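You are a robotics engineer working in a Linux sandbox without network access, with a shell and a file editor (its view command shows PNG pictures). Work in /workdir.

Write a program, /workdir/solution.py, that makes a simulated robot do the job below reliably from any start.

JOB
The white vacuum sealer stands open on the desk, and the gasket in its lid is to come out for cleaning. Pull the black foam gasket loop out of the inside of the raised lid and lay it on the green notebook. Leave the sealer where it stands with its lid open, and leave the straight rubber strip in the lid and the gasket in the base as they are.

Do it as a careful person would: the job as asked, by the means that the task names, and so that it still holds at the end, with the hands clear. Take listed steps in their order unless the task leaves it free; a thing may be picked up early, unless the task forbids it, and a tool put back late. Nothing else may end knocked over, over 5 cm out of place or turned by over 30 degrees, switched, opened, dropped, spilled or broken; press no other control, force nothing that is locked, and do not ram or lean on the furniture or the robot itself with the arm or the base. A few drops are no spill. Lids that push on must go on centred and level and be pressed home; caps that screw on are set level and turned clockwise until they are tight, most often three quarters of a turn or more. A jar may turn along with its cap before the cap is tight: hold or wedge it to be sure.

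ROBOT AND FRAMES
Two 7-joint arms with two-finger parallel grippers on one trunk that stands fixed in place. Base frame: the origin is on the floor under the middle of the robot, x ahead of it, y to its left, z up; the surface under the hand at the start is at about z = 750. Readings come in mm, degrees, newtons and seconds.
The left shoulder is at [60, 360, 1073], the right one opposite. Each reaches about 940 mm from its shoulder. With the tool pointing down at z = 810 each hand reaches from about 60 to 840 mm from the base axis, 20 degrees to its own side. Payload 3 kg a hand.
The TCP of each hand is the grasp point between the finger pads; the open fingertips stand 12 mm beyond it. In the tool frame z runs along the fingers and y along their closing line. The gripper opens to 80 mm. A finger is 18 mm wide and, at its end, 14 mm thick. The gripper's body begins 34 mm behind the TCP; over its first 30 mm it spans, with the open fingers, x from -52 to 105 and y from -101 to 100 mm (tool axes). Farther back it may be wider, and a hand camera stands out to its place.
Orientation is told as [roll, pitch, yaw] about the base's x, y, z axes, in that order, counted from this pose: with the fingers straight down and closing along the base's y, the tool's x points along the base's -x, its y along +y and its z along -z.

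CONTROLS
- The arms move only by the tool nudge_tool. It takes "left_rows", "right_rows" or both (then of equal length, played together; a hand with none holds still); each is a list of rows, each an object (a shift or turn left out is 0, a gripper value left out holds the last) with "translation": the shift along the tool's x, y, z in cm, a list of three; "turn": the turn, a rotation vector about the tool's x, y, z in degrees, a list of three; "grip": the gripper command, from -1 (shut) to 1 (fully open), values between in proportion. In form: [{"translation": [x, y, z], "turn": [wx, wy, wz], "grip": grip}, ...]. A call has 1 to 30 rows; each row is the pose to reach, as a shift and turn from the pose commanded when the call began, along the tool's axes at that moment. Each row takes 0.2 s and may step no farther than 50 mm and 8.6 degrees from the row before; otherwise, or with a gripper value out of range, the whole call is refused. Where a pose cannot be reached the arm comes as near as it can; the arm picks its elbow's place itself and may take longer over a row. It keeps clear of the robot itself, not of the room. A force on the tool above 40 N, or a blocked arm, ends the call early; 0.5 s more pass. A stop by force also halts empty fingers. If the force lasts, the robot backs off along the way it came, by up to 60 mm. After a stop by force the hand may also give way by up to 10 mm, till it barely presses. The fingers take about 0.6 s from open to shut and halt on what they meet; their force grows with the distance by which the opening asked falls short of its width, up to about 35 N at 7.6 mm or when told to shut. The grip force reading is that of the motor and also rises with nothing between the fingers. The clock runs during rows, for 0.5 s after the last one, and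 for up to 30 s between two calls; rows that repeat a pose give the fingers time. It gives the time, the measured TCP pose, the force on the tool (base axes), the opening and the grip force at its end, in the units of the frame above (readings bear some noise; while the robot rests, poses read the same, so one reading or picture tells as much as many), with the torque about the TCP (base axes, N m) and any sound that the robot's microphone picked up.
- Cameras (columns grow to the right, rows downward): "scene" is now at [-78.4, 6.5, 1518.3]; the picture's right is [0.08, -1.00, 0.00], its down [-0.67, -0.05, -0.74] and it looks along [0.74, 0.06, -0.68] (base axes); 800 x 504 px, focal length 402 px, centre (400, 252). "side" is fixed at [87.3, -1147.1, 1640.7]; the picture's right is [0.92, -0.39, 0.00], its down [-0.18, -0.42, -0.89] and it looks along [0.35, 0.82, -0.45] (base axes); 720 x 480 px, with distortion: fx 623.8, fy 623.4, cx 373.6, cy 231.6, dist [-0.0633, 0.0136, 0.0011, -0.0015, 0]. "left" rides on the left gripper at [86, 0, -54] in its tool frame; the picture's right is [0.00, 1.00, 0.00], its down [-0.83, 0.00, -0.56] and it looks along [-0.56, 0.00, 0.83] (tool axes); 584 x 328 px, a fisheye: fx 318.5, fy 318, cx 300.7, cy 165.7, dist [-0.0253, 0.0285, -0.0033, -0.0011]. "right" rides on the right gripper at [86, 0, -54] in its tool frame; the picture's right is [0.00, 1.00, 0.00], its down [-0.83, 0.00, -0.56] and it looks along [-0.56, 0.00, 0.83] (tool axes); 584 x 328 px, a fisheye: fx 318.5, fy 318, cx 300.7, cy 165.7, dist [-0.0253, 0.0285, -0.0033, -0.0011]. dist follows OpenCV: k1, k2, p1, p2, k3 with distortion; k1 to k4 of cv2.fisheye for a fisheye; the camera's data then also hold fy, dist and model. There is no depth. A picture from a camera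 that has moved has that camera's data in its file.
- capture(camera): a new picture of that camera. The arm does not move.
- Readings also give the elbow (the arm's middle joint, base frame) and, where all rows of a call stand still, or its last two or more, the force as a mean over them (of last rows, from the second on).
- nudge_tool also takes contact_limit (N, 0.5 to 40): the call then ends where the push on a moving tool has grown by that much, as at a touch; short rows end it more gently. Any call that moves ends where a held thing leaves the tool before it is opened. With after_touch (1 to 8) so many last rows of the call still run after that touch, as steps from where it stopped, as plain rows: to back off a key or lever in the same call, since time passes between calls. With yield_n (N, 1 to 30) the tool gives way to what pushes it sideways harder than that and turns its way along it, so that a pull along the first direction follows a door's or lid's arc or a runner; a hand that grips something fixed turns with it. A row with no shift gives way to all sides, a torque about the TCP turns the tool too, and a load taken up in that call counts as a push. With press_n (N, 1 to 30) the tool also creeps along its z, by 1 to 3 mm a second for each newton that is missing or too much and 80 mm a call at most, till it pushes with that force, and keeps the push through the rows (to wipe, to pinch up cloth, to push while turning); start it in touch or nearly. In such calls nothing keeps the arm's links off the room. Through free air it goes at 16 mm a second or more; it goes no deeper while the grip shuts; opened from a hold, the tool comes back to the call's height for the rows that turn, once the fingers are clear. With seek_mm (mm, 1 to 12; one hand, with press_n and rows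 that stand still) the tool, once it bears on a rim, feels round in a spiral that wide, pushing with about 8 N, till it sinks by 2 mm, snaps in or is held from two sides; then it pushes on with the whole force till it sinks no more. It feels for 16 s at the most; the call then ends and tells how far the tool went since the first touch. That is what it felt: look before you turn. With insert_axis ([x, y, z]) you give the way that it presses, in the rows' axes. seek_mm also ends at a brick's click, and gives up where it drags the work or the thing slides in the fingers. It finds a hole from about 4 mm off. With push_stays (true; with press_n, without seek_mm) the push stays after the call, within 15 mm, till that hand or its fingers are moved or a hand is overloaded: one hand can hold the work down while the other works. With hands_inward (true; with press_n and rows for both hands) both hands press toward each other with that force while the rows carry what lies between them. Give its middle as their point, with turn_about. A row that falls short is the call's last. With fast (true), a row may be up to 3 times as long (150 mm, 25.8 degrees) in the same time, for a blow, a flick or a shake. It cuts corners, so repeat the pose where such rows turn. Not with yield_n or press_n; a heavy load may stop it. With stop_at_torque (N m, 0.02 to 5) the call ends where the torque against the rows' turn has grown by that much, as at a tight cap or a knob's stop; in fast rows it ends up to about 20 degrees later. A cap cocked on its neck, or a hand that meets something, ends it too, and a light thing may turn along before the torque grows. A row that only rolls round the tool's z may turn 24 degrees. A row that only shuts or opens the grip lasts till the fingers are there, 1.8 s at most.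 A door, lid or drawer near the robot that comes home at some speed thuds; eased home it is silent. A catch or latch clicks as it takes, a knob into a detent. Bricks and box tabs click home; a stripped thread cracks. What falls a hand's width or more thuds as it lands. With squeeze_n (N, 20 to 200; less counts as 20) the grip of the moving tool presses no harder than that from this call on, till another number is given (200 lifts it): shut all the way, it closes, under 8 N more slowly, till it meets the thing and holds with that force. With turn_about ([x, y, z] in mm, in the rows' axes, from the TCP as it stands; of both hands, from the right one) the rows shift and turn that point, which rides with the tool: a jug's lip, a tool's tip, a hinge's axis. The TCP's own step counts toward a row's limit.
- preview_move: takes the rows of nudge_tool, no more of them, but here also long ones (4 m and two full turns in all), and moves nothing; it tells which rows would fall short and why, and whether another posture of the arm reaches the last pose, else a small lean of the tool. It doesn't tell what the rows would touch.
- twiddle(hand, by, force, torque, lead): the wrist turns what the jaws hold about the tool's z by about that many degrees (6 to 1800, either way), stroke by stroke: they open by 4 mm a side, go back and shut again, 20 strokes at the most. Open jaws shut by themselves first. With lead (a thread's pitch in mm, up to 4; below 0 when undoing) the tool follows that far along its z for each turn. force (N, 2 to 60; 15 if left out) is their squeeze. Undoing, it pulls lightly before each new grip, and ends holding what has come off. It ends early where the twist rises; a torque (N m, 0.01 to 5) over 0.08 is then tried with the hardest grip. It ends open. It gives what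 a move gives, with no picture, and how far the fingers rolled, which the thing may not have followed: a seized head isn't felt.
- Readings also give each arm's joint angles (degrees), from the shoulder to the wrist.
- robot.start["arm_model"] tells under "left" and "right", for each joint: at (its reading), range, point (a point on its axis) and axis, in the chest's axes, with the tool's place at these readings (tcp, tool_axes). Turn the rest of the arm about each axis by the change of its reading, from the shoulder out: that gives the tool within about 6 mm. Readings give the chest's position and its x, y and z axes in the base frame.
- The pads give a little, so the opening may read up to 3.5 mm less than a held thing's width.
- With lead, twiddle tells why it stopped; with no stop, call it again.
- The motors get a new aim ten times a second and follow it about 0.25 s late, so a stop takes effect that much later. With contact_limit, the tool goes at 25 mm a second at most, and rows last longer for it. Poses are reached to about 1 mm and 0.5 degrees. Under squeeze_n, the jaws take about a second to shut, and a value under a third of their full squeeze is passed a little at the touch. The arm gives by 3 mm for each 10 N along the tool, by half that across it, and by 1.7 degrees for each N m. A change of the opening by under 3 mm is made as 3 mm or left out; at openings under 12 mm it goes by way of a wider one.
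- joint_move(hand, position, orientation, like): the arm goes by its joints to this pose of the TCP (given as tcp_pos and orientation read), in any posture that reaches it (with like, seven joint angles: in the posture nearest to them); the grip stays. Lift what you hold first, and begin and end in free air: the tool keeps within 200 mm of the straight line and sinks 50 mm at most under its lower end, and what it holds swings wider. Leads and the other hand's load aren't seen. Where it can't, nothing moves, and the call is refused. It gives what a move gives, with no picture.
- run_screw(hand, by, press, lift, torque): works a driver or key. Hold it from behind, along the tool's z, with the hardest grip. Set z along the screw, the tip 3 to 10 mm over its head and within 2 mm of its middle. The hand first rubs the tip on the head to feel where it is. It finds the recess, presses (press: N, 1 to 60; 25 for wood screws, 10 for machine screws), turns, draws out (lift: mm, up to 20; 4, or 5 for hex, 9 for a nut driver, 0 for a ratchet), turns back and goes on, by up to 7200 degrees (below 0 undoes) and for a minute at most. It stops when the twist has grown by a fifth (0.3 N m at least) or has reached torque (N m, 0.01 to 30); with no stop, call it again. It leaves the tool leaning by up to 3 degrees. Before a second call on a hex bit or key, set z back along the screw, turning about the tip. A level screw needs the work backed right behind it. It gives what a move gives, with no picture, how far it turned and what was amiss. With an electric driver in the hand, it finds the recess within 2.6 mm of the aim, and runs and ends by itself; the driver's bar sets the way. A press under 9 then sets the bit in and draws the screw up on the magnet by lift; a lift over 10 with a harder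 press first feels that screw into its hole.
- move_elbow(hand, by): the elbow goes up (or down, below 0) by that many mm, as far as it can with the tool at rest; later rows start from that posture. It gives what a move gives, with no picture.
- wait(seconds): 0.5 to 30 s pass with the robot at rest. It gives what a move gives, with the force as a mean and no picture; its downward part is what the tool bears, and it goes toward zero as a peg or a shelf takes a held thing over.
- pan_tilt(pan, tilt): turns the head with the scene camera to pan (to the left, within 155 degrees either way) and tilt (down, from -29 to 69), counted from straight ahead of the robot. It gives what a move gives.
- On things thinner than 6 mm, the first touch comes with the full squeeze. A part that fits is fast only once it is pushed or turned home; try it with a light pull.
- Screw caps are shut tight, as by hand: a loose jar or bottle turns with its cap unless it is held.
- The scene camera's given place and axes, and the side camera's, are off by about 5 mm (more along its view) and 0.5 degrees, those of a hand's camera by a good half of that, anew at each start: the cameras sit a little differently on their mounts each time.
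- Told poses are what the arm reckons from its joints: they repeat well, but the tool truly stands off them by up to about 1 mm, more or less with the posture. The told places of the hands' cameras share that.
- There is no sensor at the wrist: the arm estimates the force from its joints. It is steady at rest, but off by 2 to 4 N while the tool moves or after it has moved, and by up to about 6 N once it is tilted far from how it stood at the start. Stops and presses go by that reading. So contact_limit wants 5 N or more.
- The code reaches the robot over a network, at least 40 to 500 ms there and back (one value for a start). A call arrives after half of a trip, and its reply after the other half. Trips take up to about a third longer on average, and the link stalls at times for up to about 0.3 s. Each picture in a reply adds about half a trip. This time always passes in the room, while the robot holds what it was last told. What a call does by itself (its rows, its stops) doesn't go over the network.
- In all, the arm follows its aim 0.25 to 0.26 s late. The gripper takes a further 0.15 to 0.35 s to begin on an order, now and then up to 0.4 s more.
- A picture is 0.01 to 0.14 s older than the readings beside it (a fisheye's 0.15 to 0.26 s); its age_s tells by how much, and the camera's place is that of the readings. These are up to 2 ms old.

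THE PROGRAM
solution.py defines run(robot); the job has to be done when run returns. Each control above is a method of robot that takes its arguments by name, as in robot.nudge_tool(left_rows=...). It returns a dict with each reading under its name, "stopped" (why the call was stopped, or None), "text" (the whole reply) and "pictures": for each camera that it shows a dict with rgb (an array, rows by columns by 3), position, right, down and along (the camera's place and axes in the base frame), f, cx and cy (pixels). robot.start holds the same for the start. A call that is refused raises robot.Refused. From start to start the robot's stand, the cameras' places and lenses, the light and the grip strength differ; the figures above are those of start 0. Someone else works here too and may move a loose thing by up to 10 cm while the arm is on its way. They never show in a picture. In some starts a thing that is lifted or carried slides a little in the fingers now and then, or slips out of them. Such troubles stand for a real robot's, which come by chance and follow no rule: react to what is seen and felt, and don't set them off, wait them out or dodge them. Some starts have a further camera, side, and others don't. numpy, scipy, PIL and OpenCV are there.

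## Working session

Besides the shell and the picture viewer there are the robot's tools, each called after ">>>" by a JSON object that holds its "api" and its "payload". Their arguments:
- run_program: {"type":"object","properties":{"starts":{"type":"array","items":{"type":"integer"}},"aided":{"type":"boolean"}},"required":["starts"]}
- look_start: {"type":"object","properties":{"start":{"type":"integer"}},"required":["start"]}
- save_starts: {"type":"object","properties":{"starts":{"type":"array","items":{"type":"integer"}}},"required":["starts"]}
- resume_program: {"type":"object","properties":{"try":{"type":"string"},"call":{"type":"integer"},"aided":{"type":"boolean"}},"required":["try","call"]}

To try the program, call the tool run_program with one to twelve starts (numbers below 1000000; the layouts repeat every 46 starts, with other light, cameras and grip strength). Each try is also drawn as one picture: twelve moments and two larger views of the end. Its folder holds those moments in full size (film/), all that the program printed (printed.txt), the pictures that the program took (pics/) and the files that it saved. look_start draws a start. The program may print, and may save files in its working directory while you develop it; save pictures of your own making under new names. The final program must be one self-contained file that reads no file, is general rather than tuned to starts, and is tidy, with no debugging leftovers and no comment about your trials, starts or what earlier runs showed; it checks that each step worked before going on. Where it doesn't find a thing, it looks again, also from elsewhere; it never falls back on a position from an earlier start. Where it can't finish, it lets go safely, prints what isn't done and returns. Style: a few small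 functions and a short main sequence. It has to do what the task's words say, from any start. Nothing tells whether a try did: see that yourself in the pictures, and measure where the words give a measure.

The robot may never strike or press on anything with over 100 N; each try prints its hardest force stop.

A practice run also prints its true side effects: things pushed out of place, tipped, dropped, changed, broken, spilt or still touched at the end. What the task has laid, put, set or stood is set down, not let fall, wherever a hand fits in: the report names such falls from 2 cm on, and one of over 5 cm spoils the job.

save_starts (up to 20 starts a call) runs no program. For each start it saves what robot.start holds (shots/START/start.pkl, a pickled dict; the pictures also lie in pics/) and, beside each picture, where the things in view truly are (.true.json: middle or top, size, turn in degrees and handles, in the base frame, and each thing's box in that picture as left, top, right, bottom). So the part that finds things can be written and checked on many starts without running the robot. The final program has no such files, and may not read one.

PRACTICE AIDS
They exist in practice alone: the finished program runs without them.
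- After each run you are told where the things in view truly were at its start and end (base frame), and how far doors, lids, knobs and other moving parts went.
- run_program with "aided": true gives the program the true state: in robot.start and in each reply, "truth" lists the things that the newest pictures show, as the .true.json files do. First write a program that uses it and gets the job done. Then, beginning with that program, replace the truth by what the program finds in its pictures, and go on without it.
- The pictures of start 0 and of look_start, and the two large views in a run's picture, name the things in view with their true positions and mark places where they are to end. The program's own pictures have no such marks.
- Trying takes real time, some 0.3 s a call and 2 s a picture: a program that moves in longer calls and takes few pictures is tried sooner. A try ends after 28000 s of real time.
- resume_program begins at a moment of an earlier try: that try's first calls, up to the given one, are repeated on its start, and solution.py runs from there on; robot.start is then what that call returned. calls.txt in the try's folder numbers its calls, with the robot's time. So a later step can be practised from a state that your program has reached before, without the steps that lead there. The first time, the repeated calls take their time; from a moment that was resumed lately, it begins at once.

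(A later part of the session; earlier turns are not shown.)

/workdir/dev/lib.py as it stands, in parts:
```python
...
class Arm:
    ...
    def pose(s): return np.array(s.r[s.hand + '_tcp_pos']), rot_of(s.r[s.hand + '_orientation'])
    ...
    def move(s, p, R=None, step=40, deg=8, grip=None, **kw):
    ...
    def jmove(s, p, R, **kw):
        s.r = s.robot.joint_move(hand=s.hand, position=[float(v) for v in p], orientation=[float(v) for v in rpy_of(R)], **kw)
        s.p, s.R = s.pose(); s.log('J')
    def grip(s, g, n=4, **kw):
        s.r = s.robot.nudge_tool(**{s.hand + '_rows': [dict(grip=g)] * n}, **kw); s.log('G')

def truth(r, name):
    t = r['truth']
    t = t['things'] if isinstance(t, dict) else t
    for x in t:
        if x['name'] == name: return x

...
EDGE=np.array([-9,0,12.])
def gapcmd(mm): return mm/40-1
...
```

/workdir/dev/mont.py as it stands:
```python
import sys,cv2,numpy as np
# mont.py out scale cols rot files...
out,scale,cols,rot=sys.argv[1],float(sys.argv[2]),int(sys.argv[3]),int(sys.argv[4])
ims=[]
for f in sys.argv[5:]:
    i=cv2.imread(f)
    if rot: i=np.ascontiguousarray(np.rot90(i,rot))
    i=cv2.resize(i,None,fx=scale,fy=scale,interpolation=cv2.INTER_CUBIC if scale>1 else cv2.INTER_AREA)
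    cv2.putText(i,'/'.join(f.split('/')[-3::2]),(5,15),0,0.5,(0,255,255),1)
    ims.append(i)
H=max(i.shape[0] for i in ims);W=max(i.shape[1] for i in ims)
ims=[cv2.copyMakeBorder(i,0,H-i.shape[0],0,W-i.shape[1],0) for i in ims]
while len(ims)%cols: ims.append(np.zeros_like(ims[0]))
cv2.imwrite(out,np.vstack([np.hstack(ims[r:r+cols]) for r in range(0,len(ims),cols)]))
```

>>> {"api": "run_program", "payload": {"starts": [0], "aided": true}}

```text
start 0: the program ran to its end; ended at 95 s after 71 calls; force stops 0; side effects: none; picture: runs/011_start0/film.png
truly, at the start (base frame, mm): sealer lid middle [763.0, 18.0, 815.0], turned to 93.0 degrees (shut 0.0, open 93.0); pink mouse top button middle [581.0, 367.0, 783.0], slid to -0.0 (shut 0.0, open 1.0); function one key middle [683.0, 355.0, 861.0], slid to -0.0 (shut 0.0, open 3.0); escape key middle [662.0, 387.0, 861.0], slid to -0.0 (shut 0.0, open 3.0); function two key middle [693.0, 339.0, 861.0], slid to -0.0 (shut 0.0, open 3.0); round mouse mat middle [568.0, 317.0, 751.0], turned -90.0 degrees; function three key middle [703.0, 323.0, 861.0], slid to -0.0 (shut 0.0, open 3.0); pink mouse middle [579.0, 355.0, 769.0], turned -8.0 degrees; one key middle [668.0, 368.0, 840.0], slid to -0.0 (shut 0.0, open 3.0); two key middle [678.0, 352.0, 840.0], slid to -0.0 (shut 0.0, open 3.0); function four key middle [713.0, 307.0, 861.0], slid to -0.0 (shut 0.0, open 3.0); grave key middle [658.0, 384.0, 840.0], slid to -0.0 (shut 0.0, open 3.0); three key middle [688.0, 336.0, 840.0], slid to -0.0 (shut 0.0, open 3.0); rubber sealing strip length middle [771.0, -108.0, 829.0], turned to -0.0 degrees (shut 0.0, open 50.0); four key middle [699.0, 320.0, 840.0], slid to -0.0 (shut 0.0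, open 3.0); pink mouse left button middle [570.0, 389.0, 774.0], slid to -0.0 (shut 0.0, open 1.0)
truly, at the end (base frame, mm): sealer lid middle [767.0, 18.0, 813.0], turned to 100.0 degrees (shut 0.0, open 93.0); rubber sealing strip length middle [755.0, 59.0, 828.0], turned to 0.0 degrees (shut 0.0, open 50.0); rubber sealing strip middle [760.0, 17.0, 828.0], turned -82.0 degrees; rubber sealing strip length middle [749.0, 100.0, 828.0], turned to -0.1 degrees (shut 0.0, open 50.0); upper foam gasket middle [757.0, 17.0, 808.0], turned -82.0 degrees; lower foam gasket middle [725.0, 12.0, 781.0], turned -82.0 degrees; rubber sealing strip length middle [766.0, -25.0, 828.0], turned to 0.0 degrees (shut 0.0, open 50.0); rubber sealing strip length middle [744.0, 142.0, 828.0], turned to -0.0 degrees (shut 0.0, open 50.0); vacuum sealer middle [720.0, 12.0, 768.0], turned -82.0 degrees; scrap of tape middle [587.0, 68.0, 751.0], turned -70.0 degrees; rubber sealing strip length middle [771.0, -66.0, 828.0], turned to -0.1 degrees (shut 0.0, open 50.0); print screen key middle [817.0, 142.0, 861.0], slid to -0.0 (shut 0.0, open 3.0); function twelve key middle [804.0, 162.0, 861.0], slid to -0.0 (shut 0.0, open 3.0); scroll lock key middle [827.0, 126.0, 861.0], slid to -0.0 (shut 0.0, open 3.0); insert key middle [813.0, 139.0, 840.0], slid to -0.0 (shut 0.0, open 3.0); function eleven key middle [794.0, 178.0, 861.0], slid to -0.0 (shut 0.0, open 3.0)
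truly, parts that move: sealer lid turns from 0 (shut) to 93 (open) degrees: 93 at the start, 93 to 100 on the way, 100 at the end; pink mouse top button slides from 0 (shut) to 1 (open) mm: -0 at the start, -0 to -0 on the way, -0 at the end; function one key slides from 0 (shut) to 3 (open) mm: -0 at the start, -0 to -0 on the way, -0 at the end; escape key slides from 0 (shut) to 3 (open) mm: -0 at the start, -0 to -0 on the way, -0 at the end; function two key slides from 0 (shut) to 3 (open) mm: -0 at the start, -0 to -0 on the way, -0 at the end; function three key slides from 0 (shut) to 3 (open) mm: -0 at the start, -0 to -0 on the way, -0 at the end; one key slides from 0 (shut) to 3 (open) mm: -0 at the start, -0 to -0 on the way, -0 at the end; two key slides from 0 (shut) to 3 (open) mm: -0 at the start, -0 to -0 on the way, -0 at the end

      vacuum sealer [720.0, 12.0, 768.0] -82.0 0 None [751.0, 784.0]
      sealer lid [767.0, 18.0, 813.0] None None 100.0 None
      notebook [490.0, -120.0, 756.0] -90.0 0 None [750.0, 763.0]
      rubber sealing strip [760.0, 17.0, 828.0] -82.0 80 None [823.0, 832.0]
      upper foam gasket [757.0, 17.0, 808.0] -82.0 80 None [795.0, 821.0]
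      vacuum sealer [720.0, 12.0, 768.0] -82.0 0 None [751.0, 784.0]
G right t 87.0 [361.8, -181.9, 782.5] [0.9, 44.0, -97.4] F [-0.9, -0.8, 1.3] gap 9.9 0.1 q [26.8, 13.9, -6.4, 158.3, 111.1, 42.1, 10.4] stop None []
   edge [-407.8 -143.2  -37.8] F [-1.1 -0.6  1.2]
   heel [-120.3   40.    98.3] F [-1.8  1.9 -1.1] M [-0.09, -0.2, -0.24] gap 60.0
      sealer lid [767.0, 18.0, 813.0] None None 100.0 None
      upper foam gasket [757.0, 17.0, 808.0] -82.0 80 None [795.0, 821.0]
      vacuum sealer [720.0, 12.0, 768.0] -82.0 0 None [751.0, 784.0]
      sealer lid [767.0, 18.0, 813.0] None None 100.0 None
      notebook [490.0, -120.0, 756.0] -90.0 0 None [750.0, 763.0]
      rubber sealing strip [760.0, 17.0, 828.0] -82.0 80 None [823.0, 832.0]
      upper foam gasket [757.0, 17.0, 808.0] -82.0 80 None [795.0, 821.0]
      vacuum sealer [720.0, 12.0, 768.0] -82.0 0 None [751.0, 784.0]
 right t 90.8 [361.7, -182.5, 841.0] [0.9, 44.0, -97.5] F [-1.4, -1.6, -1.4] gap 9.9 0.0 q [27.0, -0.3, -5.8, 163.4, 101.6, 37.9, 23.2] stop None []
   edge [-411.  -143.7   20.5] F [-1.6 -1.4 -1.5]
   heel [-120.3   40.    98.3] F [-1.7  1.1 -0.7] M [-0.02, -0.11, -0.2] gap 60.0
      sealer lid [767.0, 18.0, 813.0] None None 100.0 None
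      upper foam gasket [757.0, 17.0, 808.0] -82.0 80 None [795.0, 821.0]
      vacuum sealer [720.0, 12.0, 768.0] -82.0 0 None [751.0, 784.0]
      sealer lid [767.0, 18.0, 813.0] None None 100.0 None
      rubber sealing strip [760.0, 17.0, 828.0] -82.0 80 None [823.0, 832.0]
      upper foam gasket [757.0, 17.0, 808.0] -82.0 80 None [795.0, 821.0]
      notebook [490.0, -120.0, 756.0] -90.0 0 None [750.0, 763.0]
      vacuum sealer [720.0, 12.0, 768.0] -82.0 0 None [751.0, 784.0]
 right t 94.2 [361.6, -282.3, 930.7] [0.6, 44.1, -97.8] F [-1.2, 0.0, -2.0] gap 80.2 0.0 q [12.8, -26.3, -16.7, 171.8, 57.7, 44.8, 49.1] stop None []
      sealer lid [767.0, 18.0, 813.0] None None 100.0 None
      rubber sealing strip [760.0, 17.0, 828.0] -82.0 80 None [823.0, 832.0]
      upper foam gasket [757.0, 17.0, 808.0] -82.0 80 None [795.0, 821.0]
      vacuum sealer [720.0, 12.0, 768.0] -82.0 0 None [751.0, 784.0]
```

```bash
cd /workdir && grep -v -e 'rubber seal' -e notebook -e 'vacuum sealer' runs/011_start0/printed.txt | cut -c1-200 | head -105; ls runs/011_start0/pics/*.png
```

```text
 right t 1.7 [519.6, -329.7, 1049.7] [0.1, 0.0, 0.0] F [-0.8, 1.6, 1.7] gap 80.2 0.1 q [7.4, -13.5, -3.6, 136.9, -0.8, 56.5, 4.4] stop None []
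J left t 4.8 [669.2, 15.3, 914.3] [47.1, 0.0, -82.5] F [-1.2, -0.2, -0.6] gap 80.2 0.1 q [27.3, 29.7, 4.1, 107.7, -86.6, 28.6, 23.0] stop None []
 left t 6.5 [699.1, 19.4, 849.7] [47.1, -0.1, -82.4] F [-1.8, 0.8, 0.3] gap 60.0 0.1 q [25.7, 40.4, 3.9, 99.4, -93.0, 27.5, 28.0] stop None []
   heel [-70.2  10.   25.3] F [-1.6  1.   0.3] M [-0.07, -0.04, -0.1] gap 60.0
      sealer lid [763.0, 18.0, 815.0] None None 93.0 None
      upper foam gasket [754.0, 16.0, 809.0] -82.0 87 None [796.0, 821.0]
 left t 10.4 [716.2, 22.0, 828.2] [47.0, 0.0, -82.4] F [-1.1, 1.3, -0.9] gap 60.0 0.0 q [25.2, 44.9, 3.4, 94.9, -93.5, 26.7, 27.8] stop None []
   heel [-52.8  10.4   3.6] F [-1.4  1.2 -1.3] M [0.01, -0.17, -0.12] gap 60.0
      sealer lid [763.0, 18.0, 815.0] None None 93.4 None
      upper foam gasket [754.0, 16.0, 809.0] -82.0 86 None [796.0, 821.0]
time_s: 15.3
left_tcp_pos: [716.1, 21.9, 822.7]
left_orientation: [46.3, 0.1, -82.4]
left_ft_force: [-6.2, 3.5, 19.4]
left_mean force: [-5.89, 3.26, 16.95]
left_still pressing with: 20
left_moment: [0.28, 0.59, 0.0]
left_finger_gap: 58.5
left_gripper_force: 0.1
left_joint angles: [25.0, 45.7, 3.6, 94.4, -92.7, 26.5, 27.0]
left_elbow: [315.0, 236.0, 1234.9]
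right_tcp_pos: [519.3, -329.4, 1050.0]
right_orientation: [0.0, 0.0, 0.0]
right_ft_force: [-1.5, -0.1, -0.1]
right_mean force: [-1.54, -0.08, -0.1]
right_moment: [-0.03, 0.21, -0.2]
right_finger_gap: 80.2
right_gripper_force: 0.1
right_joint angles: [7.4, -13.4, -3.5, 136.8, -1.0, 56.6, 4.6]
right_elbow: [67.9, -363.9, 1399.0]
left joints allow a turn about the tool's z of: [240.0, -90.0]
chest position: [-0.8, 0.1, 1073.0]
chest axes: [[1.0, 0.0, 0.0006], [0.0, 1.0, -0.0001], [-0.0006, 0.0001, 1.0]]
head pan, tilt: [4.3, 42.5]
   heel [-53.6  10.3  -1.4] F [-5.7  4.3 19.4] M [0.28, 0.59, 0.0] gap 58.5
   heel [-53.6  10.2  -1.4] F [-6.2  4.6 19.7] M [0.32, 0.62, 0.01] gap 58.5
      sealer lid [765.0, 18.0, 814.0] None None 98.1 None
      upper foam gasket [755.0, 16.0, 809.0] -82.0 83 None [796.0, 822.0]
J right t 22.1 [669.1, -139.7, 901.2] [43.7, -33.6, -22.3] F [-0.5, -1.7, 0.0] gap 80.2 0.1 q [44.1, 26.5, -24.1, 117.7, 130.2, 24.5, -87.5] stop None []
 right t 23.5 [697.3, -144.5, 822.0] [43.0, -33.3, -21.7] F [-0.3, 1.6, -0.6] gap 7.6 0.1 q [41.2, 39.9, -23.7, 109.8, 134.5, 30.1, -89.6] stop None []
   edge [ -59.7 -151.4   32.5] F [ 0.1  1.7 -0.4]
   heel [-53.6  10.1  -1.4] F [-5.6  3.8 19.3] M [0.27, 0.57, 0.02] gap 58.5
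      sealer lid [765.0, 18.0, 814.0] None None 98.5 None
      upper foam gasket [755.0, 16.0, 809.0] -82.0 82 None [796.0, 822.0]
      sealer lid [765.0, 18.0, 814.0] None None 98.5 None
      upper foam gasket [755.0, 16.0, 809.0] -82.0 82 None [796.0, 822.0]
 right t 29.2 [735.1, -135.2, 814.3] [43.7, -33.6, -22.1] F [-0.3, -1.5, -0.8] gap 7.6 0.1 q [39.3, 45.7, -22.8, 101.2, 131.6, 29.4, -85.0] stop None []
   edge [ -20.1 -146.6   27.4] F [-1.4 -1.5 -2.4]
   heel [-53.5  10.2  -1.4] F [-5.8  4.1 19.7] M [0.28, 0.59, 0.01] gap 58.5
      sealer lid [765.0, 18.0, 814.0] None None 98.6 None
      upper foam gasket [755.0, 16.0, 809.0] -82.0 82 None [796.0, 822.0]
      sealer lid [765.0, 18.0, 814.0] None None 98.6 None
      upper foam gasket [755.0, 16.0, 809.0] -82.0 82 None [796.0, 822.0]
 right t 32.5 [752.4, -128.3, 807.4] [43.7, -33.6, -22.1] F [-1.1, -2.6, -1.1] gap 7.6 0.1 q [38.5, 49.0, -22.4, 96.5, 130.2, 28.5, -82.5] stop None []
   edge [  -2.  -142.5   21.4] F [-1.5 -2.4 -1.2]
   heel [-53.5  10.1  -1.4] F [-5.6  3.7 19.3] M [0.29, 0.56, -0.01] gap 58.5
      sealer lid [765.0, 18.0, 814.0] None None 98.8 None
      upper foam gasket [755.0, 16.0, 809.0] -82.0 82 None [796.0, 822.0]
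 right t 35.4 [756.9, -127.4, 806.6] [43.7, -33.6, -22.1] F [-5.4, -2.4, -1.3] gap 7.6 0.1 q [38.3, 49.7, -22.3, 95.3, 129.6, 28.3, -81.7] stop None []
   edge [   2.6 -142.1   20.5] F [-5.6 -1.8 -1.6]
   heel [-53.3  10.1  -1.4] F [-4.2  3.9 20.4] M [0.28, 0.54, -0.03] gap 58.1
      sealer lid [766.0, 18.0, 813.0] None None 100.0 None
      upper foam gasket [756.0, 17.0, 808.0] -82.0 80 None [795.0, 821.0]
      sealer lid [766.0, 18.0, 813.0] None None 100.0 None
      upper foam gasket [756.0, 17.0, 808.0] -82.0 80 None [795.0, 821.0]
G right t 39.1 [757.2, -127.3, 807.1] [43.7, -33.6, -22.0] F [-5.4, -2.9, -1.5] gap 0.0 26.9 q [38.3, 49.7, -22.3, 95.3, 129.4, 28.2, -81.6] stop None []
   edge [   2.9 -142.    21. ] F [-5.6 -2.2 -1.8]
   heel [-53.3  10.1  -1.3] F [-4.1  3.8 20.5] M [0.28, 0.53, -0.02] gap 58.1
      sealer lid [766.0, 18.0, 813.0] None None 100.0 None
      upper foam gasket [756.0, 17.0, 808.0] -82.0 80 None [795.0, 821.0]
 right t 42.4 [756.7, -127.2, 806.7] [43.7, -33.6, -22.1] F [-3.3, -2.3, -0.9] gap 0.0 26.6 q [38.3, 49.6, -22.3, 95.4, 129.7, 28.3, -81.8] stop None []
   edge [   2.3 -141.8   20.4] F [-3.2 -1.5 -1.6]
   heel [-53.4  10.   -1.5] F [-4.9  4.2 19.9] M [0.28, 0.44, -0.04] gap 58.1
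      sealer lid [766.0, 18.0, 814.0] None None 100.0 None
      upper foam gasket [756.0, 16.0, 809.0] -82.0 81 None [795.0, 822.0]
 right t 44.7 [755.2, -127.3, 806.3] [43.7, -33.6, -22.1] F [-0.4, -0.9, -1.4] gap 0.0 27.9 q [38.4, 49.5, -22.3, 95.7, 130.1, 28.3, -82.2] stop None []
   edge [   0.6 -142.5   20.5] F [-1.1 -0.7 -1.4]
   heel [-53.5  10.1  -1.6] F [-5.4  4.7 20.5] M [0.28, 0.51, -0.03] gap 58.1
      sealer lid [766.0, 18.0, 814.0] None None 100.0 None
      upper foam gasket [756.0, 16.0, 809.0] -82.0 81 None [796.0, 822.0]
 right t 47.0 [753.0, -128.4, 806.2] [43.7, -33.6, -22.1] F [-1.1, -1.3, -1.4] gap 0.0 26.8 q [38.5, 49.2, -22.3, 96.3, 130.3, 28.5, -82.6] stop None []
   edge [  -1.5 -142.3   20.1] F [-0.9 -1.4 -1.4]
   heel [-53.6  10.   -1.6] F [-4.7  4.  19.4] M [0.27, 0.44, -0.06] gap 58.1
      sealer lid [766.0, 18.0, 814.0] None None 100.0 None
      upper foam gasket [756.0, 16.0, 809.0] -82.0 81 None [796.0, 822.0]
 right t 49.3 [751.3, -128.2, 806.9] [43.7, -33.6, -22.1] F [-0.8, -0.9, -1.5] gap 0.0 27.3 q [38.6, 48.9, -22.3, 96.6, 130.5, 28.5, -82.8] stop None []
   edge [  -3.1 -142.1   20.5] F [-0.8 -0.9 -1.6]
   heel [-53.6  10.   -1.6] F [-5.1  4.1 19.8] M [0.28, 0.46, -0.04] gap 58.1
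      sealer lid [766.0, 18.0, 814.0] None None 100.0 None
      upper foam gasket [756.0, 16.0, 809.0] -82.0 81 None [796.0, 822.0]
 right t 51.8 [749.0, -128.4, 806.8] [43.7, -33.6, -22.1] F [-0.5, -1.3, -2.0] gap 0.0 27.0 q [38.7, 48.6, -22.4, 97.2, 130.9, 28.6, -83.3] stop None []
   edge [  -5.4 -142.    20.3] F [-0.5 -1.2 -2. ]
   heel [-53.5   9.9  -1.6] F [-4.7  3.8 19.8] M [0.28, 0.47, -0.02] gap 58.1
      sealer lid [766.0, 18.0, 814.0] None None 100.0 None
      upper foam gasket [756.0, 16.0, 809.0] -82.0 81 None [796.0, 822.0]
 right t 54.1 [747.2, -128.3, 806.9] [43.7, -33.6, -22.1] F [-1.1, -1.1, -1.8] gap 0.0 27.5 q [38.8, 48.4, -22.4, 97.6, 131.1, 28.6, -83.6] stop None []
   edge [  -7.2 -141.6   20.2] F [-1.  -0.8 -1.8]
   heel [-53.5   9.9  -1.6] F [-5.   4.2 20. ] M [0.28, 0.48, -0.06] gap 58.1
      sealer lid [766.0, 18.0, 814.0] None None 100.0 None
      upper foam gasket [756.0, 16.0, 809.0] -82.0 81 None [796.0, 822.0]
 right t 56.5 [744.7, -128.8, 807.3] [43.7, -33.6, -22.1] F [-2.3, -0.8, -1.6] gap 0.0 26.6 q [38.9, 48.0, -22.4, 98.2, 131.4, 28.7, -84.0] stop None []
   edge [  -9.1 -141.7   19.8] F [-2.  -0.2 -1.9]
   heel [-53.5   9.9  -1.6] F [-4.8  4.  19.8] M [0.27, 0.46, -0.05] gap 58.1
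      sealer lid [766.0, 18.0, 814.0] None None 100.0 None
      upper foam gasket [756.0, 16.0, 809.0] -82.0 81 None [796.0, 822.0]
runs/011_start0/pics/000_left.png
runs/011_start0/pics/000_right.png
runs/011_start0/pics/000_scene.png
runs/011_start0/pics/000_side.png
runs/011_start0/pics/006_left.png
runs/011_start0/pics/010_left.png
runs/011_start0/pics/014_left.png
runs/011_start0/pics/015_side.png
runs/011_start0/pics/021_right.png
runs/011_start0/pics/022_scene.png
runs/011_start0/pics/023_side.png
runs/011_start0/pics/026_right.png
runs/011_start0/pics/032_right.png
runs/011_start0/pics/059_right.png
runs/011_start0/pics/060_left.png
runs/011_start0/pics/065_right.png
runs/011_start0/pics/068_right.png
runs/011_start0/pics/073_right.png
runs/011_start0/pics/077_right.png
runs/011_start0/pics/080_right.png
runs/011_start0/pics/084_right.png
runs/011_start0/pics/086_scene.png
```

```bash
cd /workdir && python dev/mont.py /tmp/v/a.png 1.5 2 2 runs/011_start0/pics/0{06,14}_left.png runs/011_start0/pics/0{21,26,32,59}_right.png; python - <<'EOF'
import cv2,numpy as np
a=cv2.imread('/workdir/runs/011_start0/pics/022_scene.png')[120:380,250:600]
b=cv2.imread('/workdir/runs/011_start0/pics/023_side.png')[100:360,200:550]
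cv2.imwrite('/tmp/v/b.png',cv2.resize(np.hstack([a,b]),None,fx=2.4,fy=2.4,interpolation=cv2.INTER_CUBIC))
EOF
```

```text
(no output)
```

View /tmp/v/a.png

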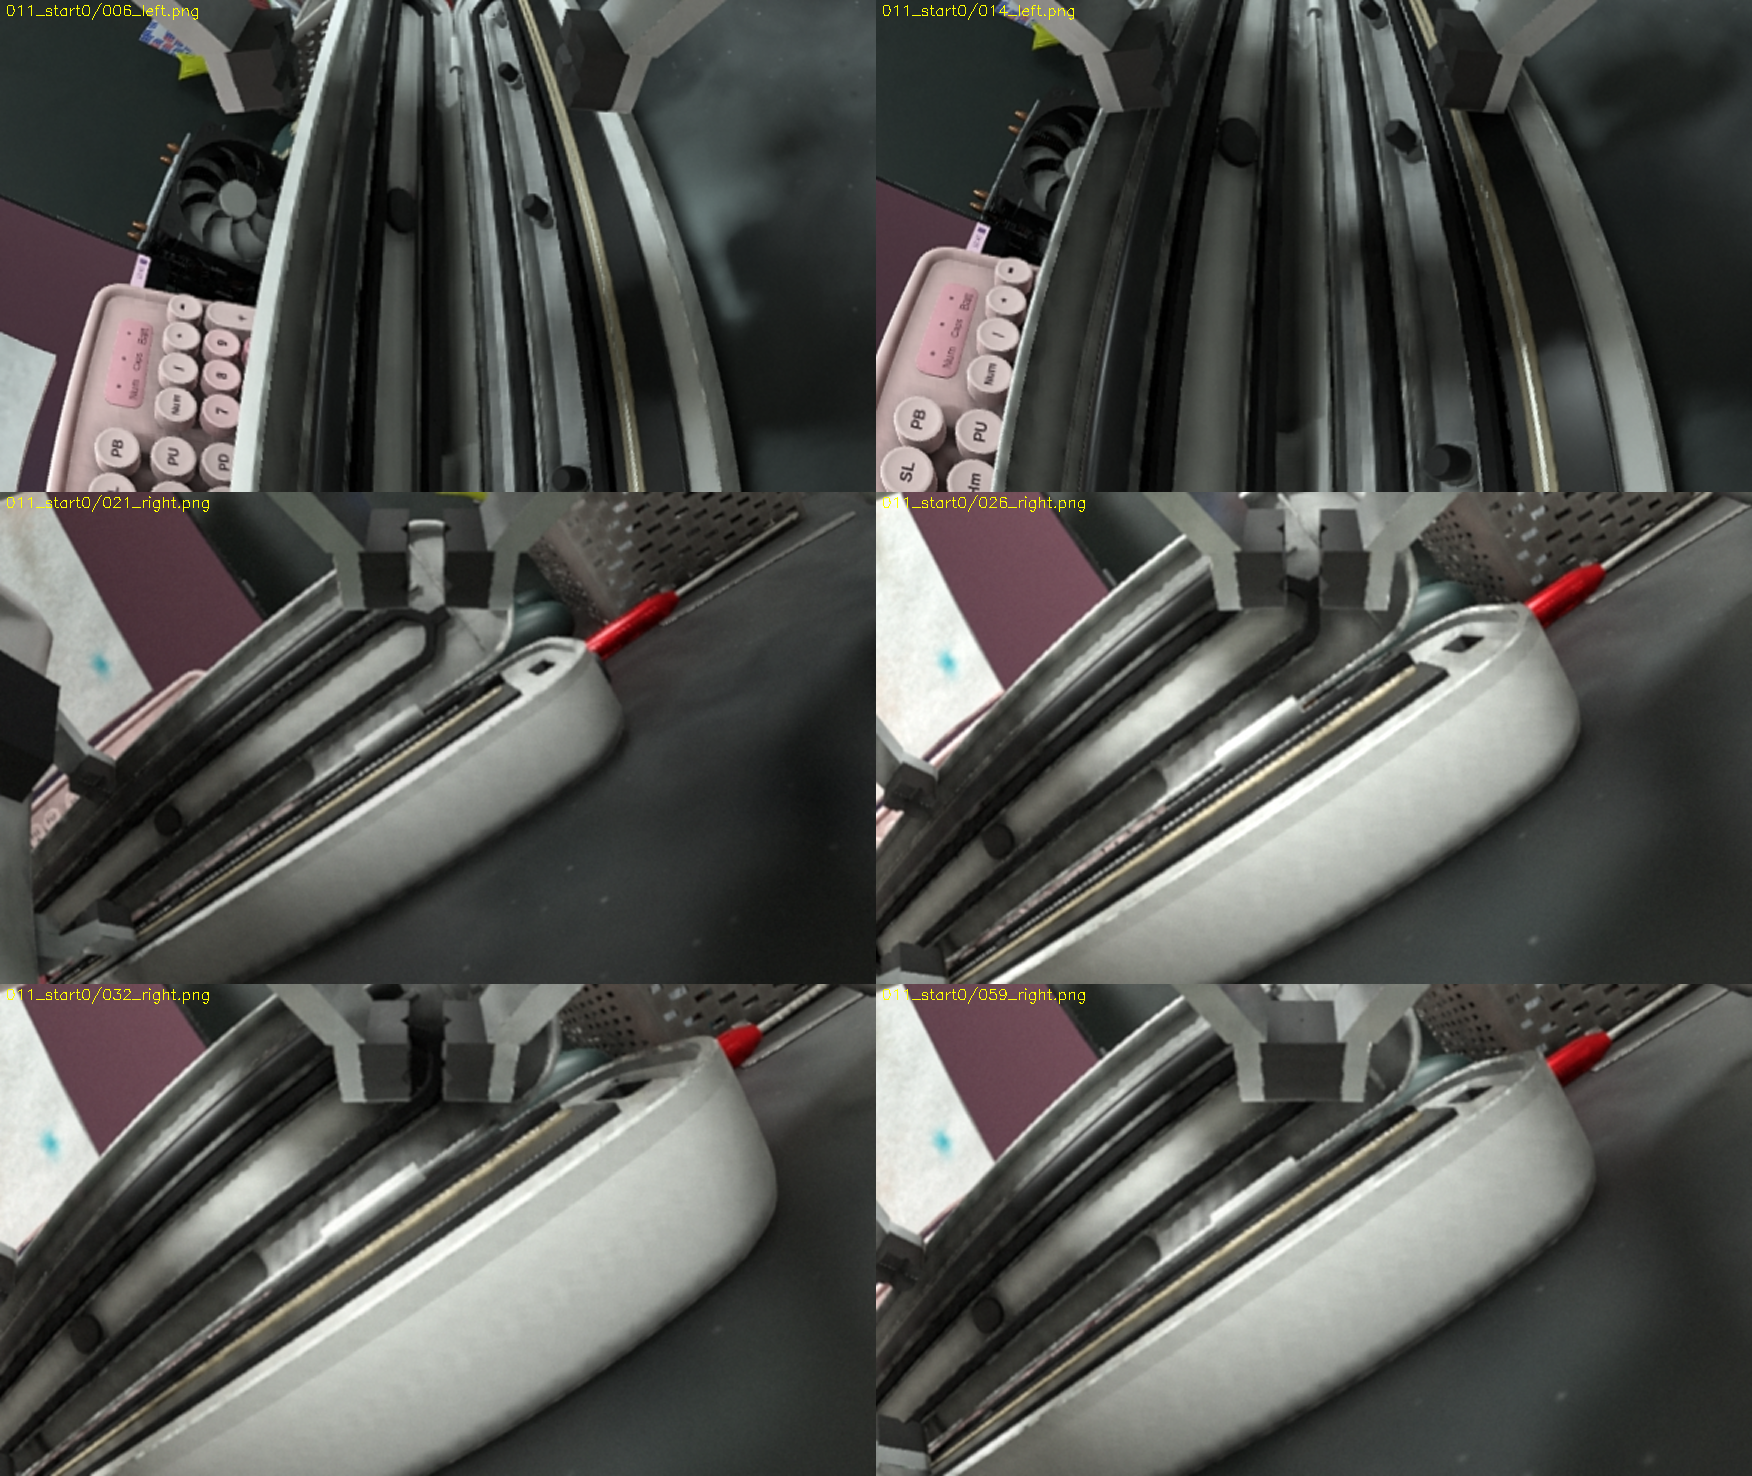

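View /tmp/v/b.png

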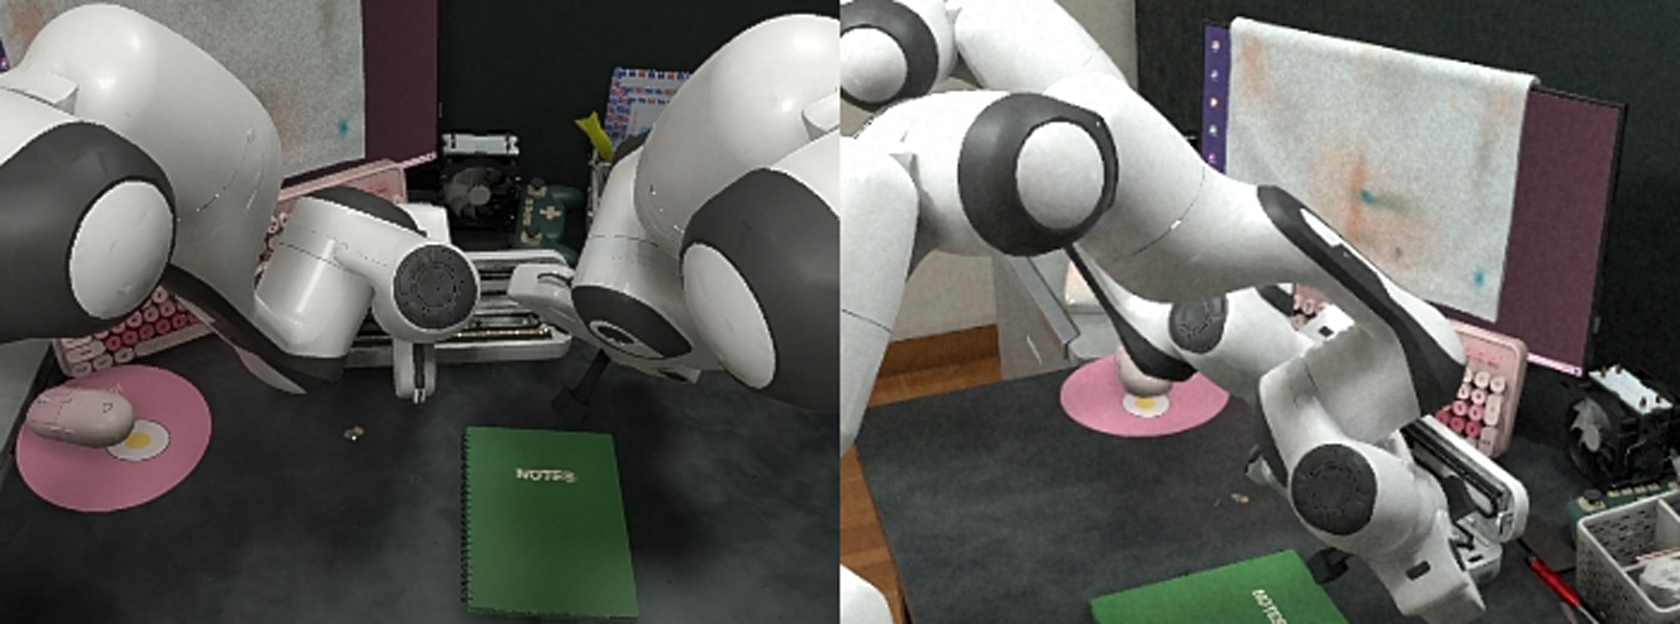

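```bash
cd /workdir && python - <<'EOF'
import cv2,numpy as np,sys
sys.path.insert(0,'dev'); from cam import gam
ims=[]
for n in (49,52,56,59,63,66,70):
    a=cv2.imread(f'runs/010_start0/pics/0{n}_right.png')[::-1,::-1]
    ims.append(gam(a,0.7))
ims.append(ims[0]*0)
cv2.imwrite('/tmp/v/a.png',cv2.resize(np.vstack([np.hstack(ims[i:i+2]) for i in range(0,8,2)]),None,fx=1.4,fy=1.4,interpolation=cv2.INTER_CUBIC))
EOF
```

```text
(no output)
```

View /tmp/v/a.png

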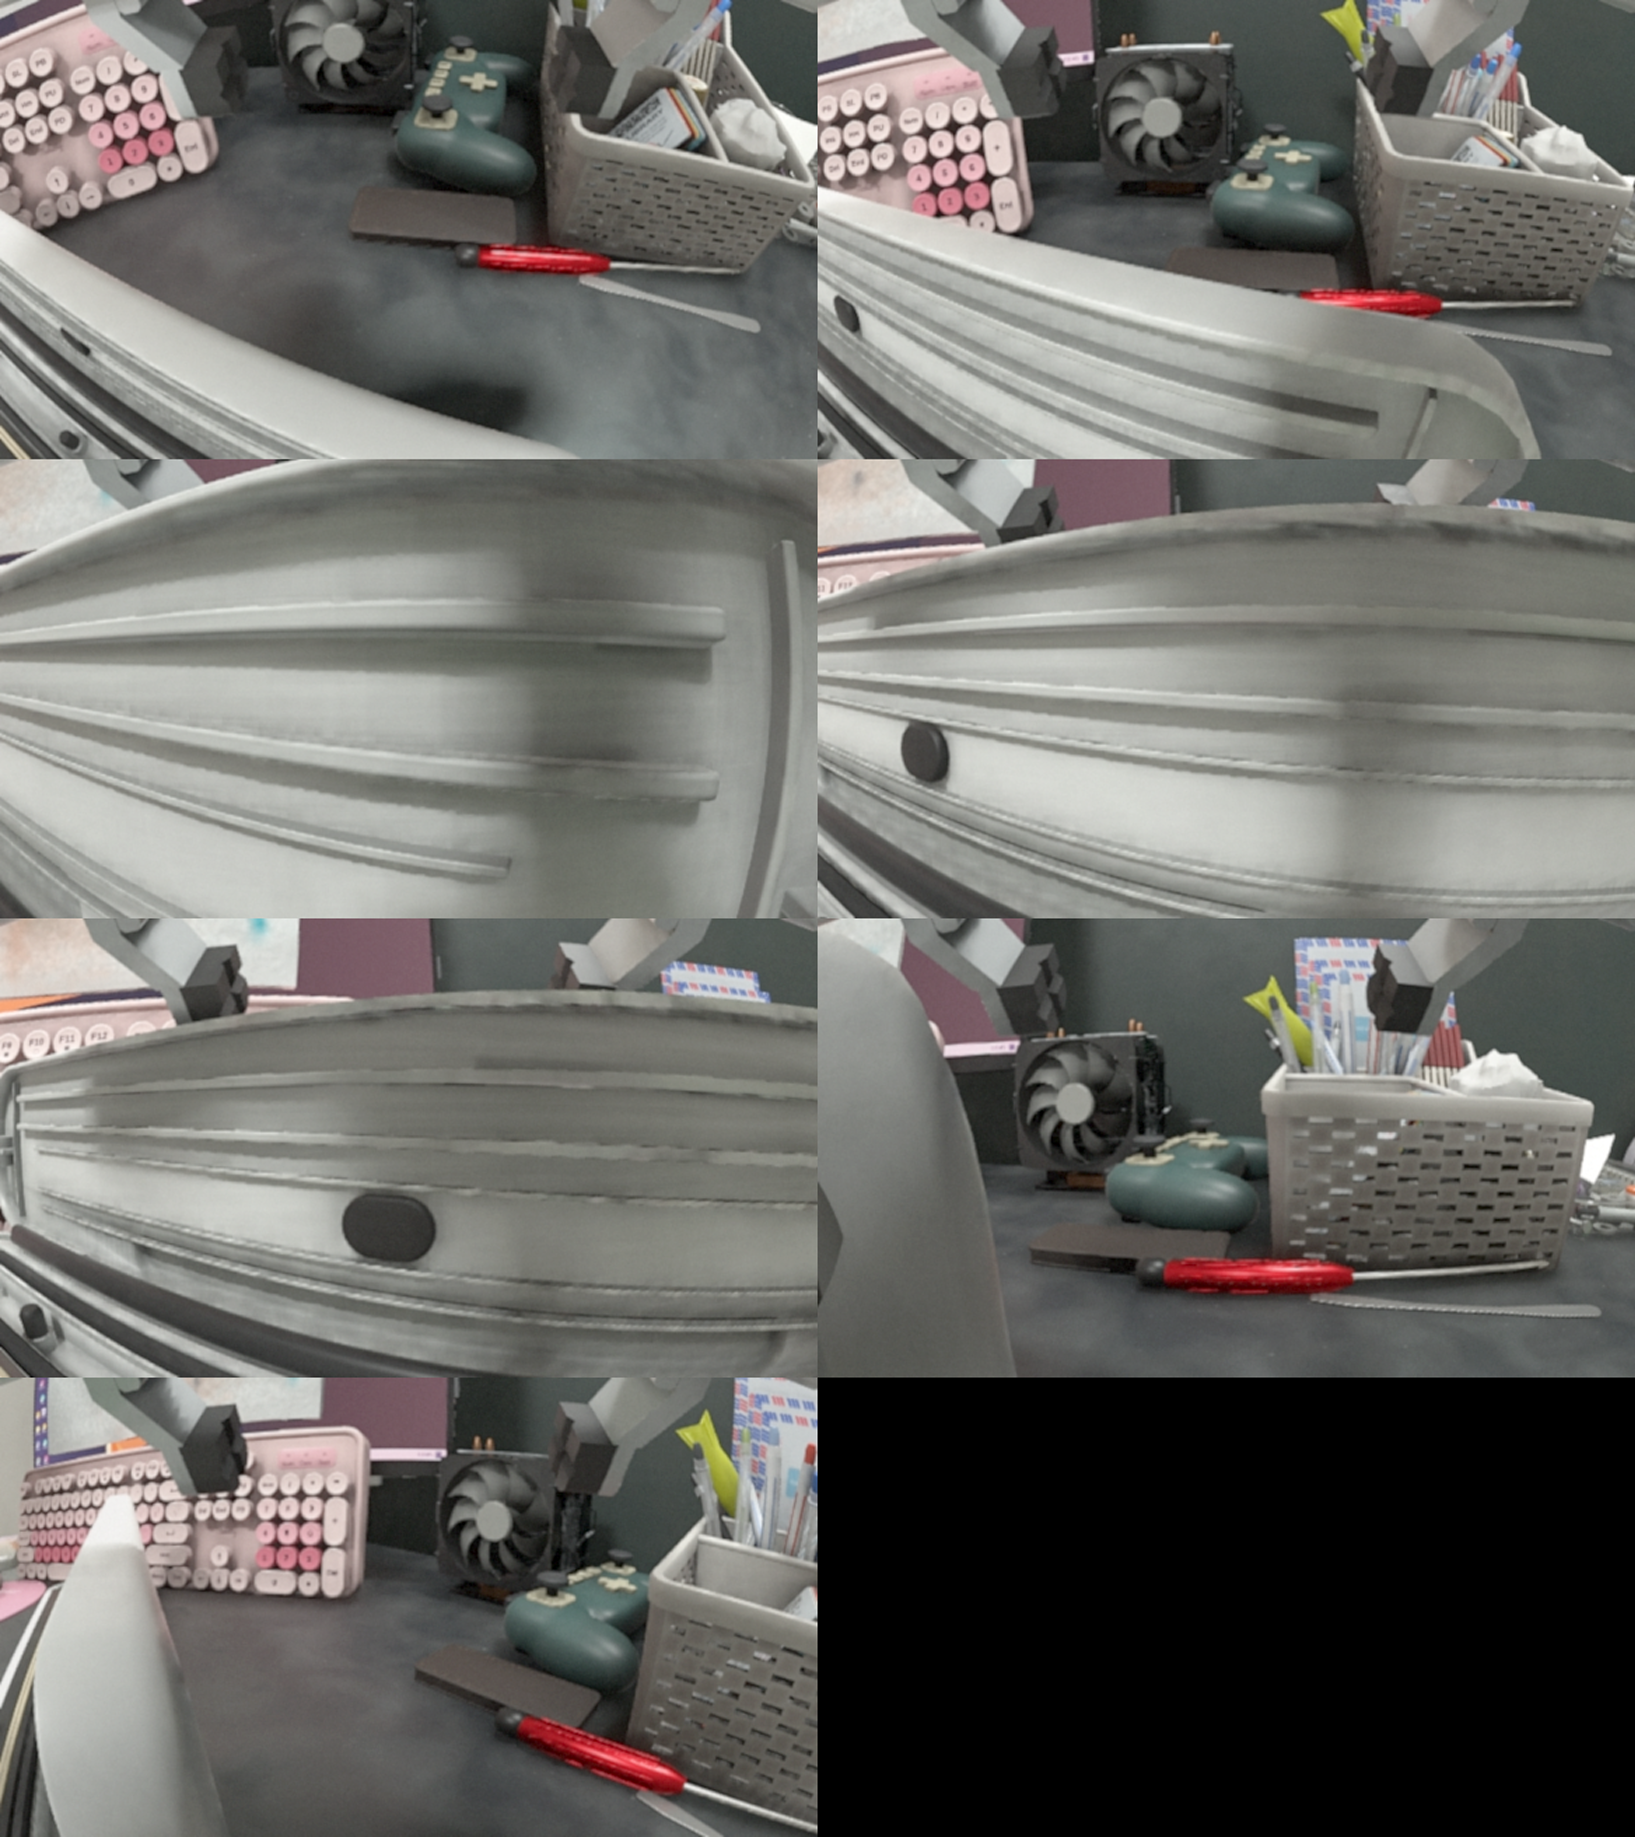

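```bash
cd /workdir && head -20 runs/011_start0/calls.txt | cut -c1-150; cat > dev/e7.py <<'EOF'
def lidframe(deg):
    t = np.radians(deg - 90); return np.array([N * np.cos(t) - W * np.sin(t), U, W * np.cos(t) + N * np.sin(t)]).T
def graspL(al, be, ga=0):
    a, b = np.radians([al, be]); y = np.array([0, np.cos(a), np.sin(a)]); t = np.array([0, -np.sin(a), np.cos(a)])
    z = np.array([np.cos(b), 0, 0]) - t * np.sin(b)
    return Rot.from_rotvec(t * ga, degrees=True).as_matrix() @ np.array([np.cross(y, z), y, z]).T
def run(robot):
    o = np.array([749, 16, 784.])
    A = Arm(robot, 'right'); F = lidframe(100)
    def at(R, n, u=-142.5, w=20.5): return o + F @ np.array([n, u, w]) - R @ EDGE
    def where(tag):
        p, Rm = A.pose(); print('>>', tag, 'edge', np.round(F.T @ (p + Rm @ EDGE - o), 1), 'F', np.round(F.T @ np.array(A.r['right_ft_force']), 1), 'gap', A.r['right_finger_gap'], 'lid', (truth(A.r, 'sealer lid') or {}).get('now'), 'rot', np.round(Rot.from_matrix(F.T @ Rm @ A.R.T @ F).as_rotvec(degrees=True), 1))
    R = F @ graspL(35, 42)
    A.jmove(at(R, -90, w=90), R, like=[35, 50, -25, 95, 125, 28, -75])
    A.move(at(R, -40, w=25), R, grip=-1)
    A.r = robot.wait(seconds=1); A.p, A.R = A.pose(); robot.capture(camera='right')
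    def probe(al, be, ga, u, w, pic=False):
        R = F @ graspL(al, be, ga)
        A.move(at(R, -10, u, w), R); A.move(at(R, -2, u, w), R, step=4)
        A.r = robot.nudge_tool(right_rows=[dict(translation=[0, 0, 0])] * 10, press_n=7, insert_axis=(R.T @ F[:, 0]).tolist())
        where(str((al, be, ga, u, w)))
        if pic: robot.capture(camera='right')
        A.r = robot.wait(seconds=0.5); where('      after')
        A.p, A.R = A.pose()
        A.move(A.p - 10 * F[:, 0])
        A.r = robot.wait(seconds=0.5); A.p, A.R = A.pose()
    probe(35, 42, 0, -139.5, 22.5, True)
    A.grip(gapcmd(9.5))
    for args in [(35, 42, 0, -142.5, 20.5), (35, 42, 0, -141.5, 21.0), (35, 42, 0, -141.5, 19.5), (35, 42, 0, -140.5, 20), (35, 42, 0, -143.5, 20),
                 (45, 42, 0, -142.5, 20.5), (45, 42, 0, -141.5, 20.5), (45, 46, 0, -141.5, 19.5), (35, 42, 6, -142.5, 20.5), (35, 42, -6, -142.5, 20.5), (25, 42, 0, -142.5, 20.5)]:
        probe(*args, pic=True)
EOF
cat dev/lib.py dev/e7.py > solution.py
```

```text
1 1.7 s nudge_tool
2 4.8 s joint_move
3 6.5 s nudge_tool
4 8.3 s wait
5 8.6 s capture
6 10.4 s nudge_tool
7 11.7 s wait
8 12.0 s capture
9 15.3 s nudge_tool
10 17.1 s wait
11 17.4 s capture
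12 17.9 s capture
13 22.1 s joint_move
14 23.5 s nudge_tool
15 25.3 s wait
16 26.6 s wait
17 26.9 s capture
18 27.3 s capture
19 27.8 s capture
20 29.2 s nudge_tool
```

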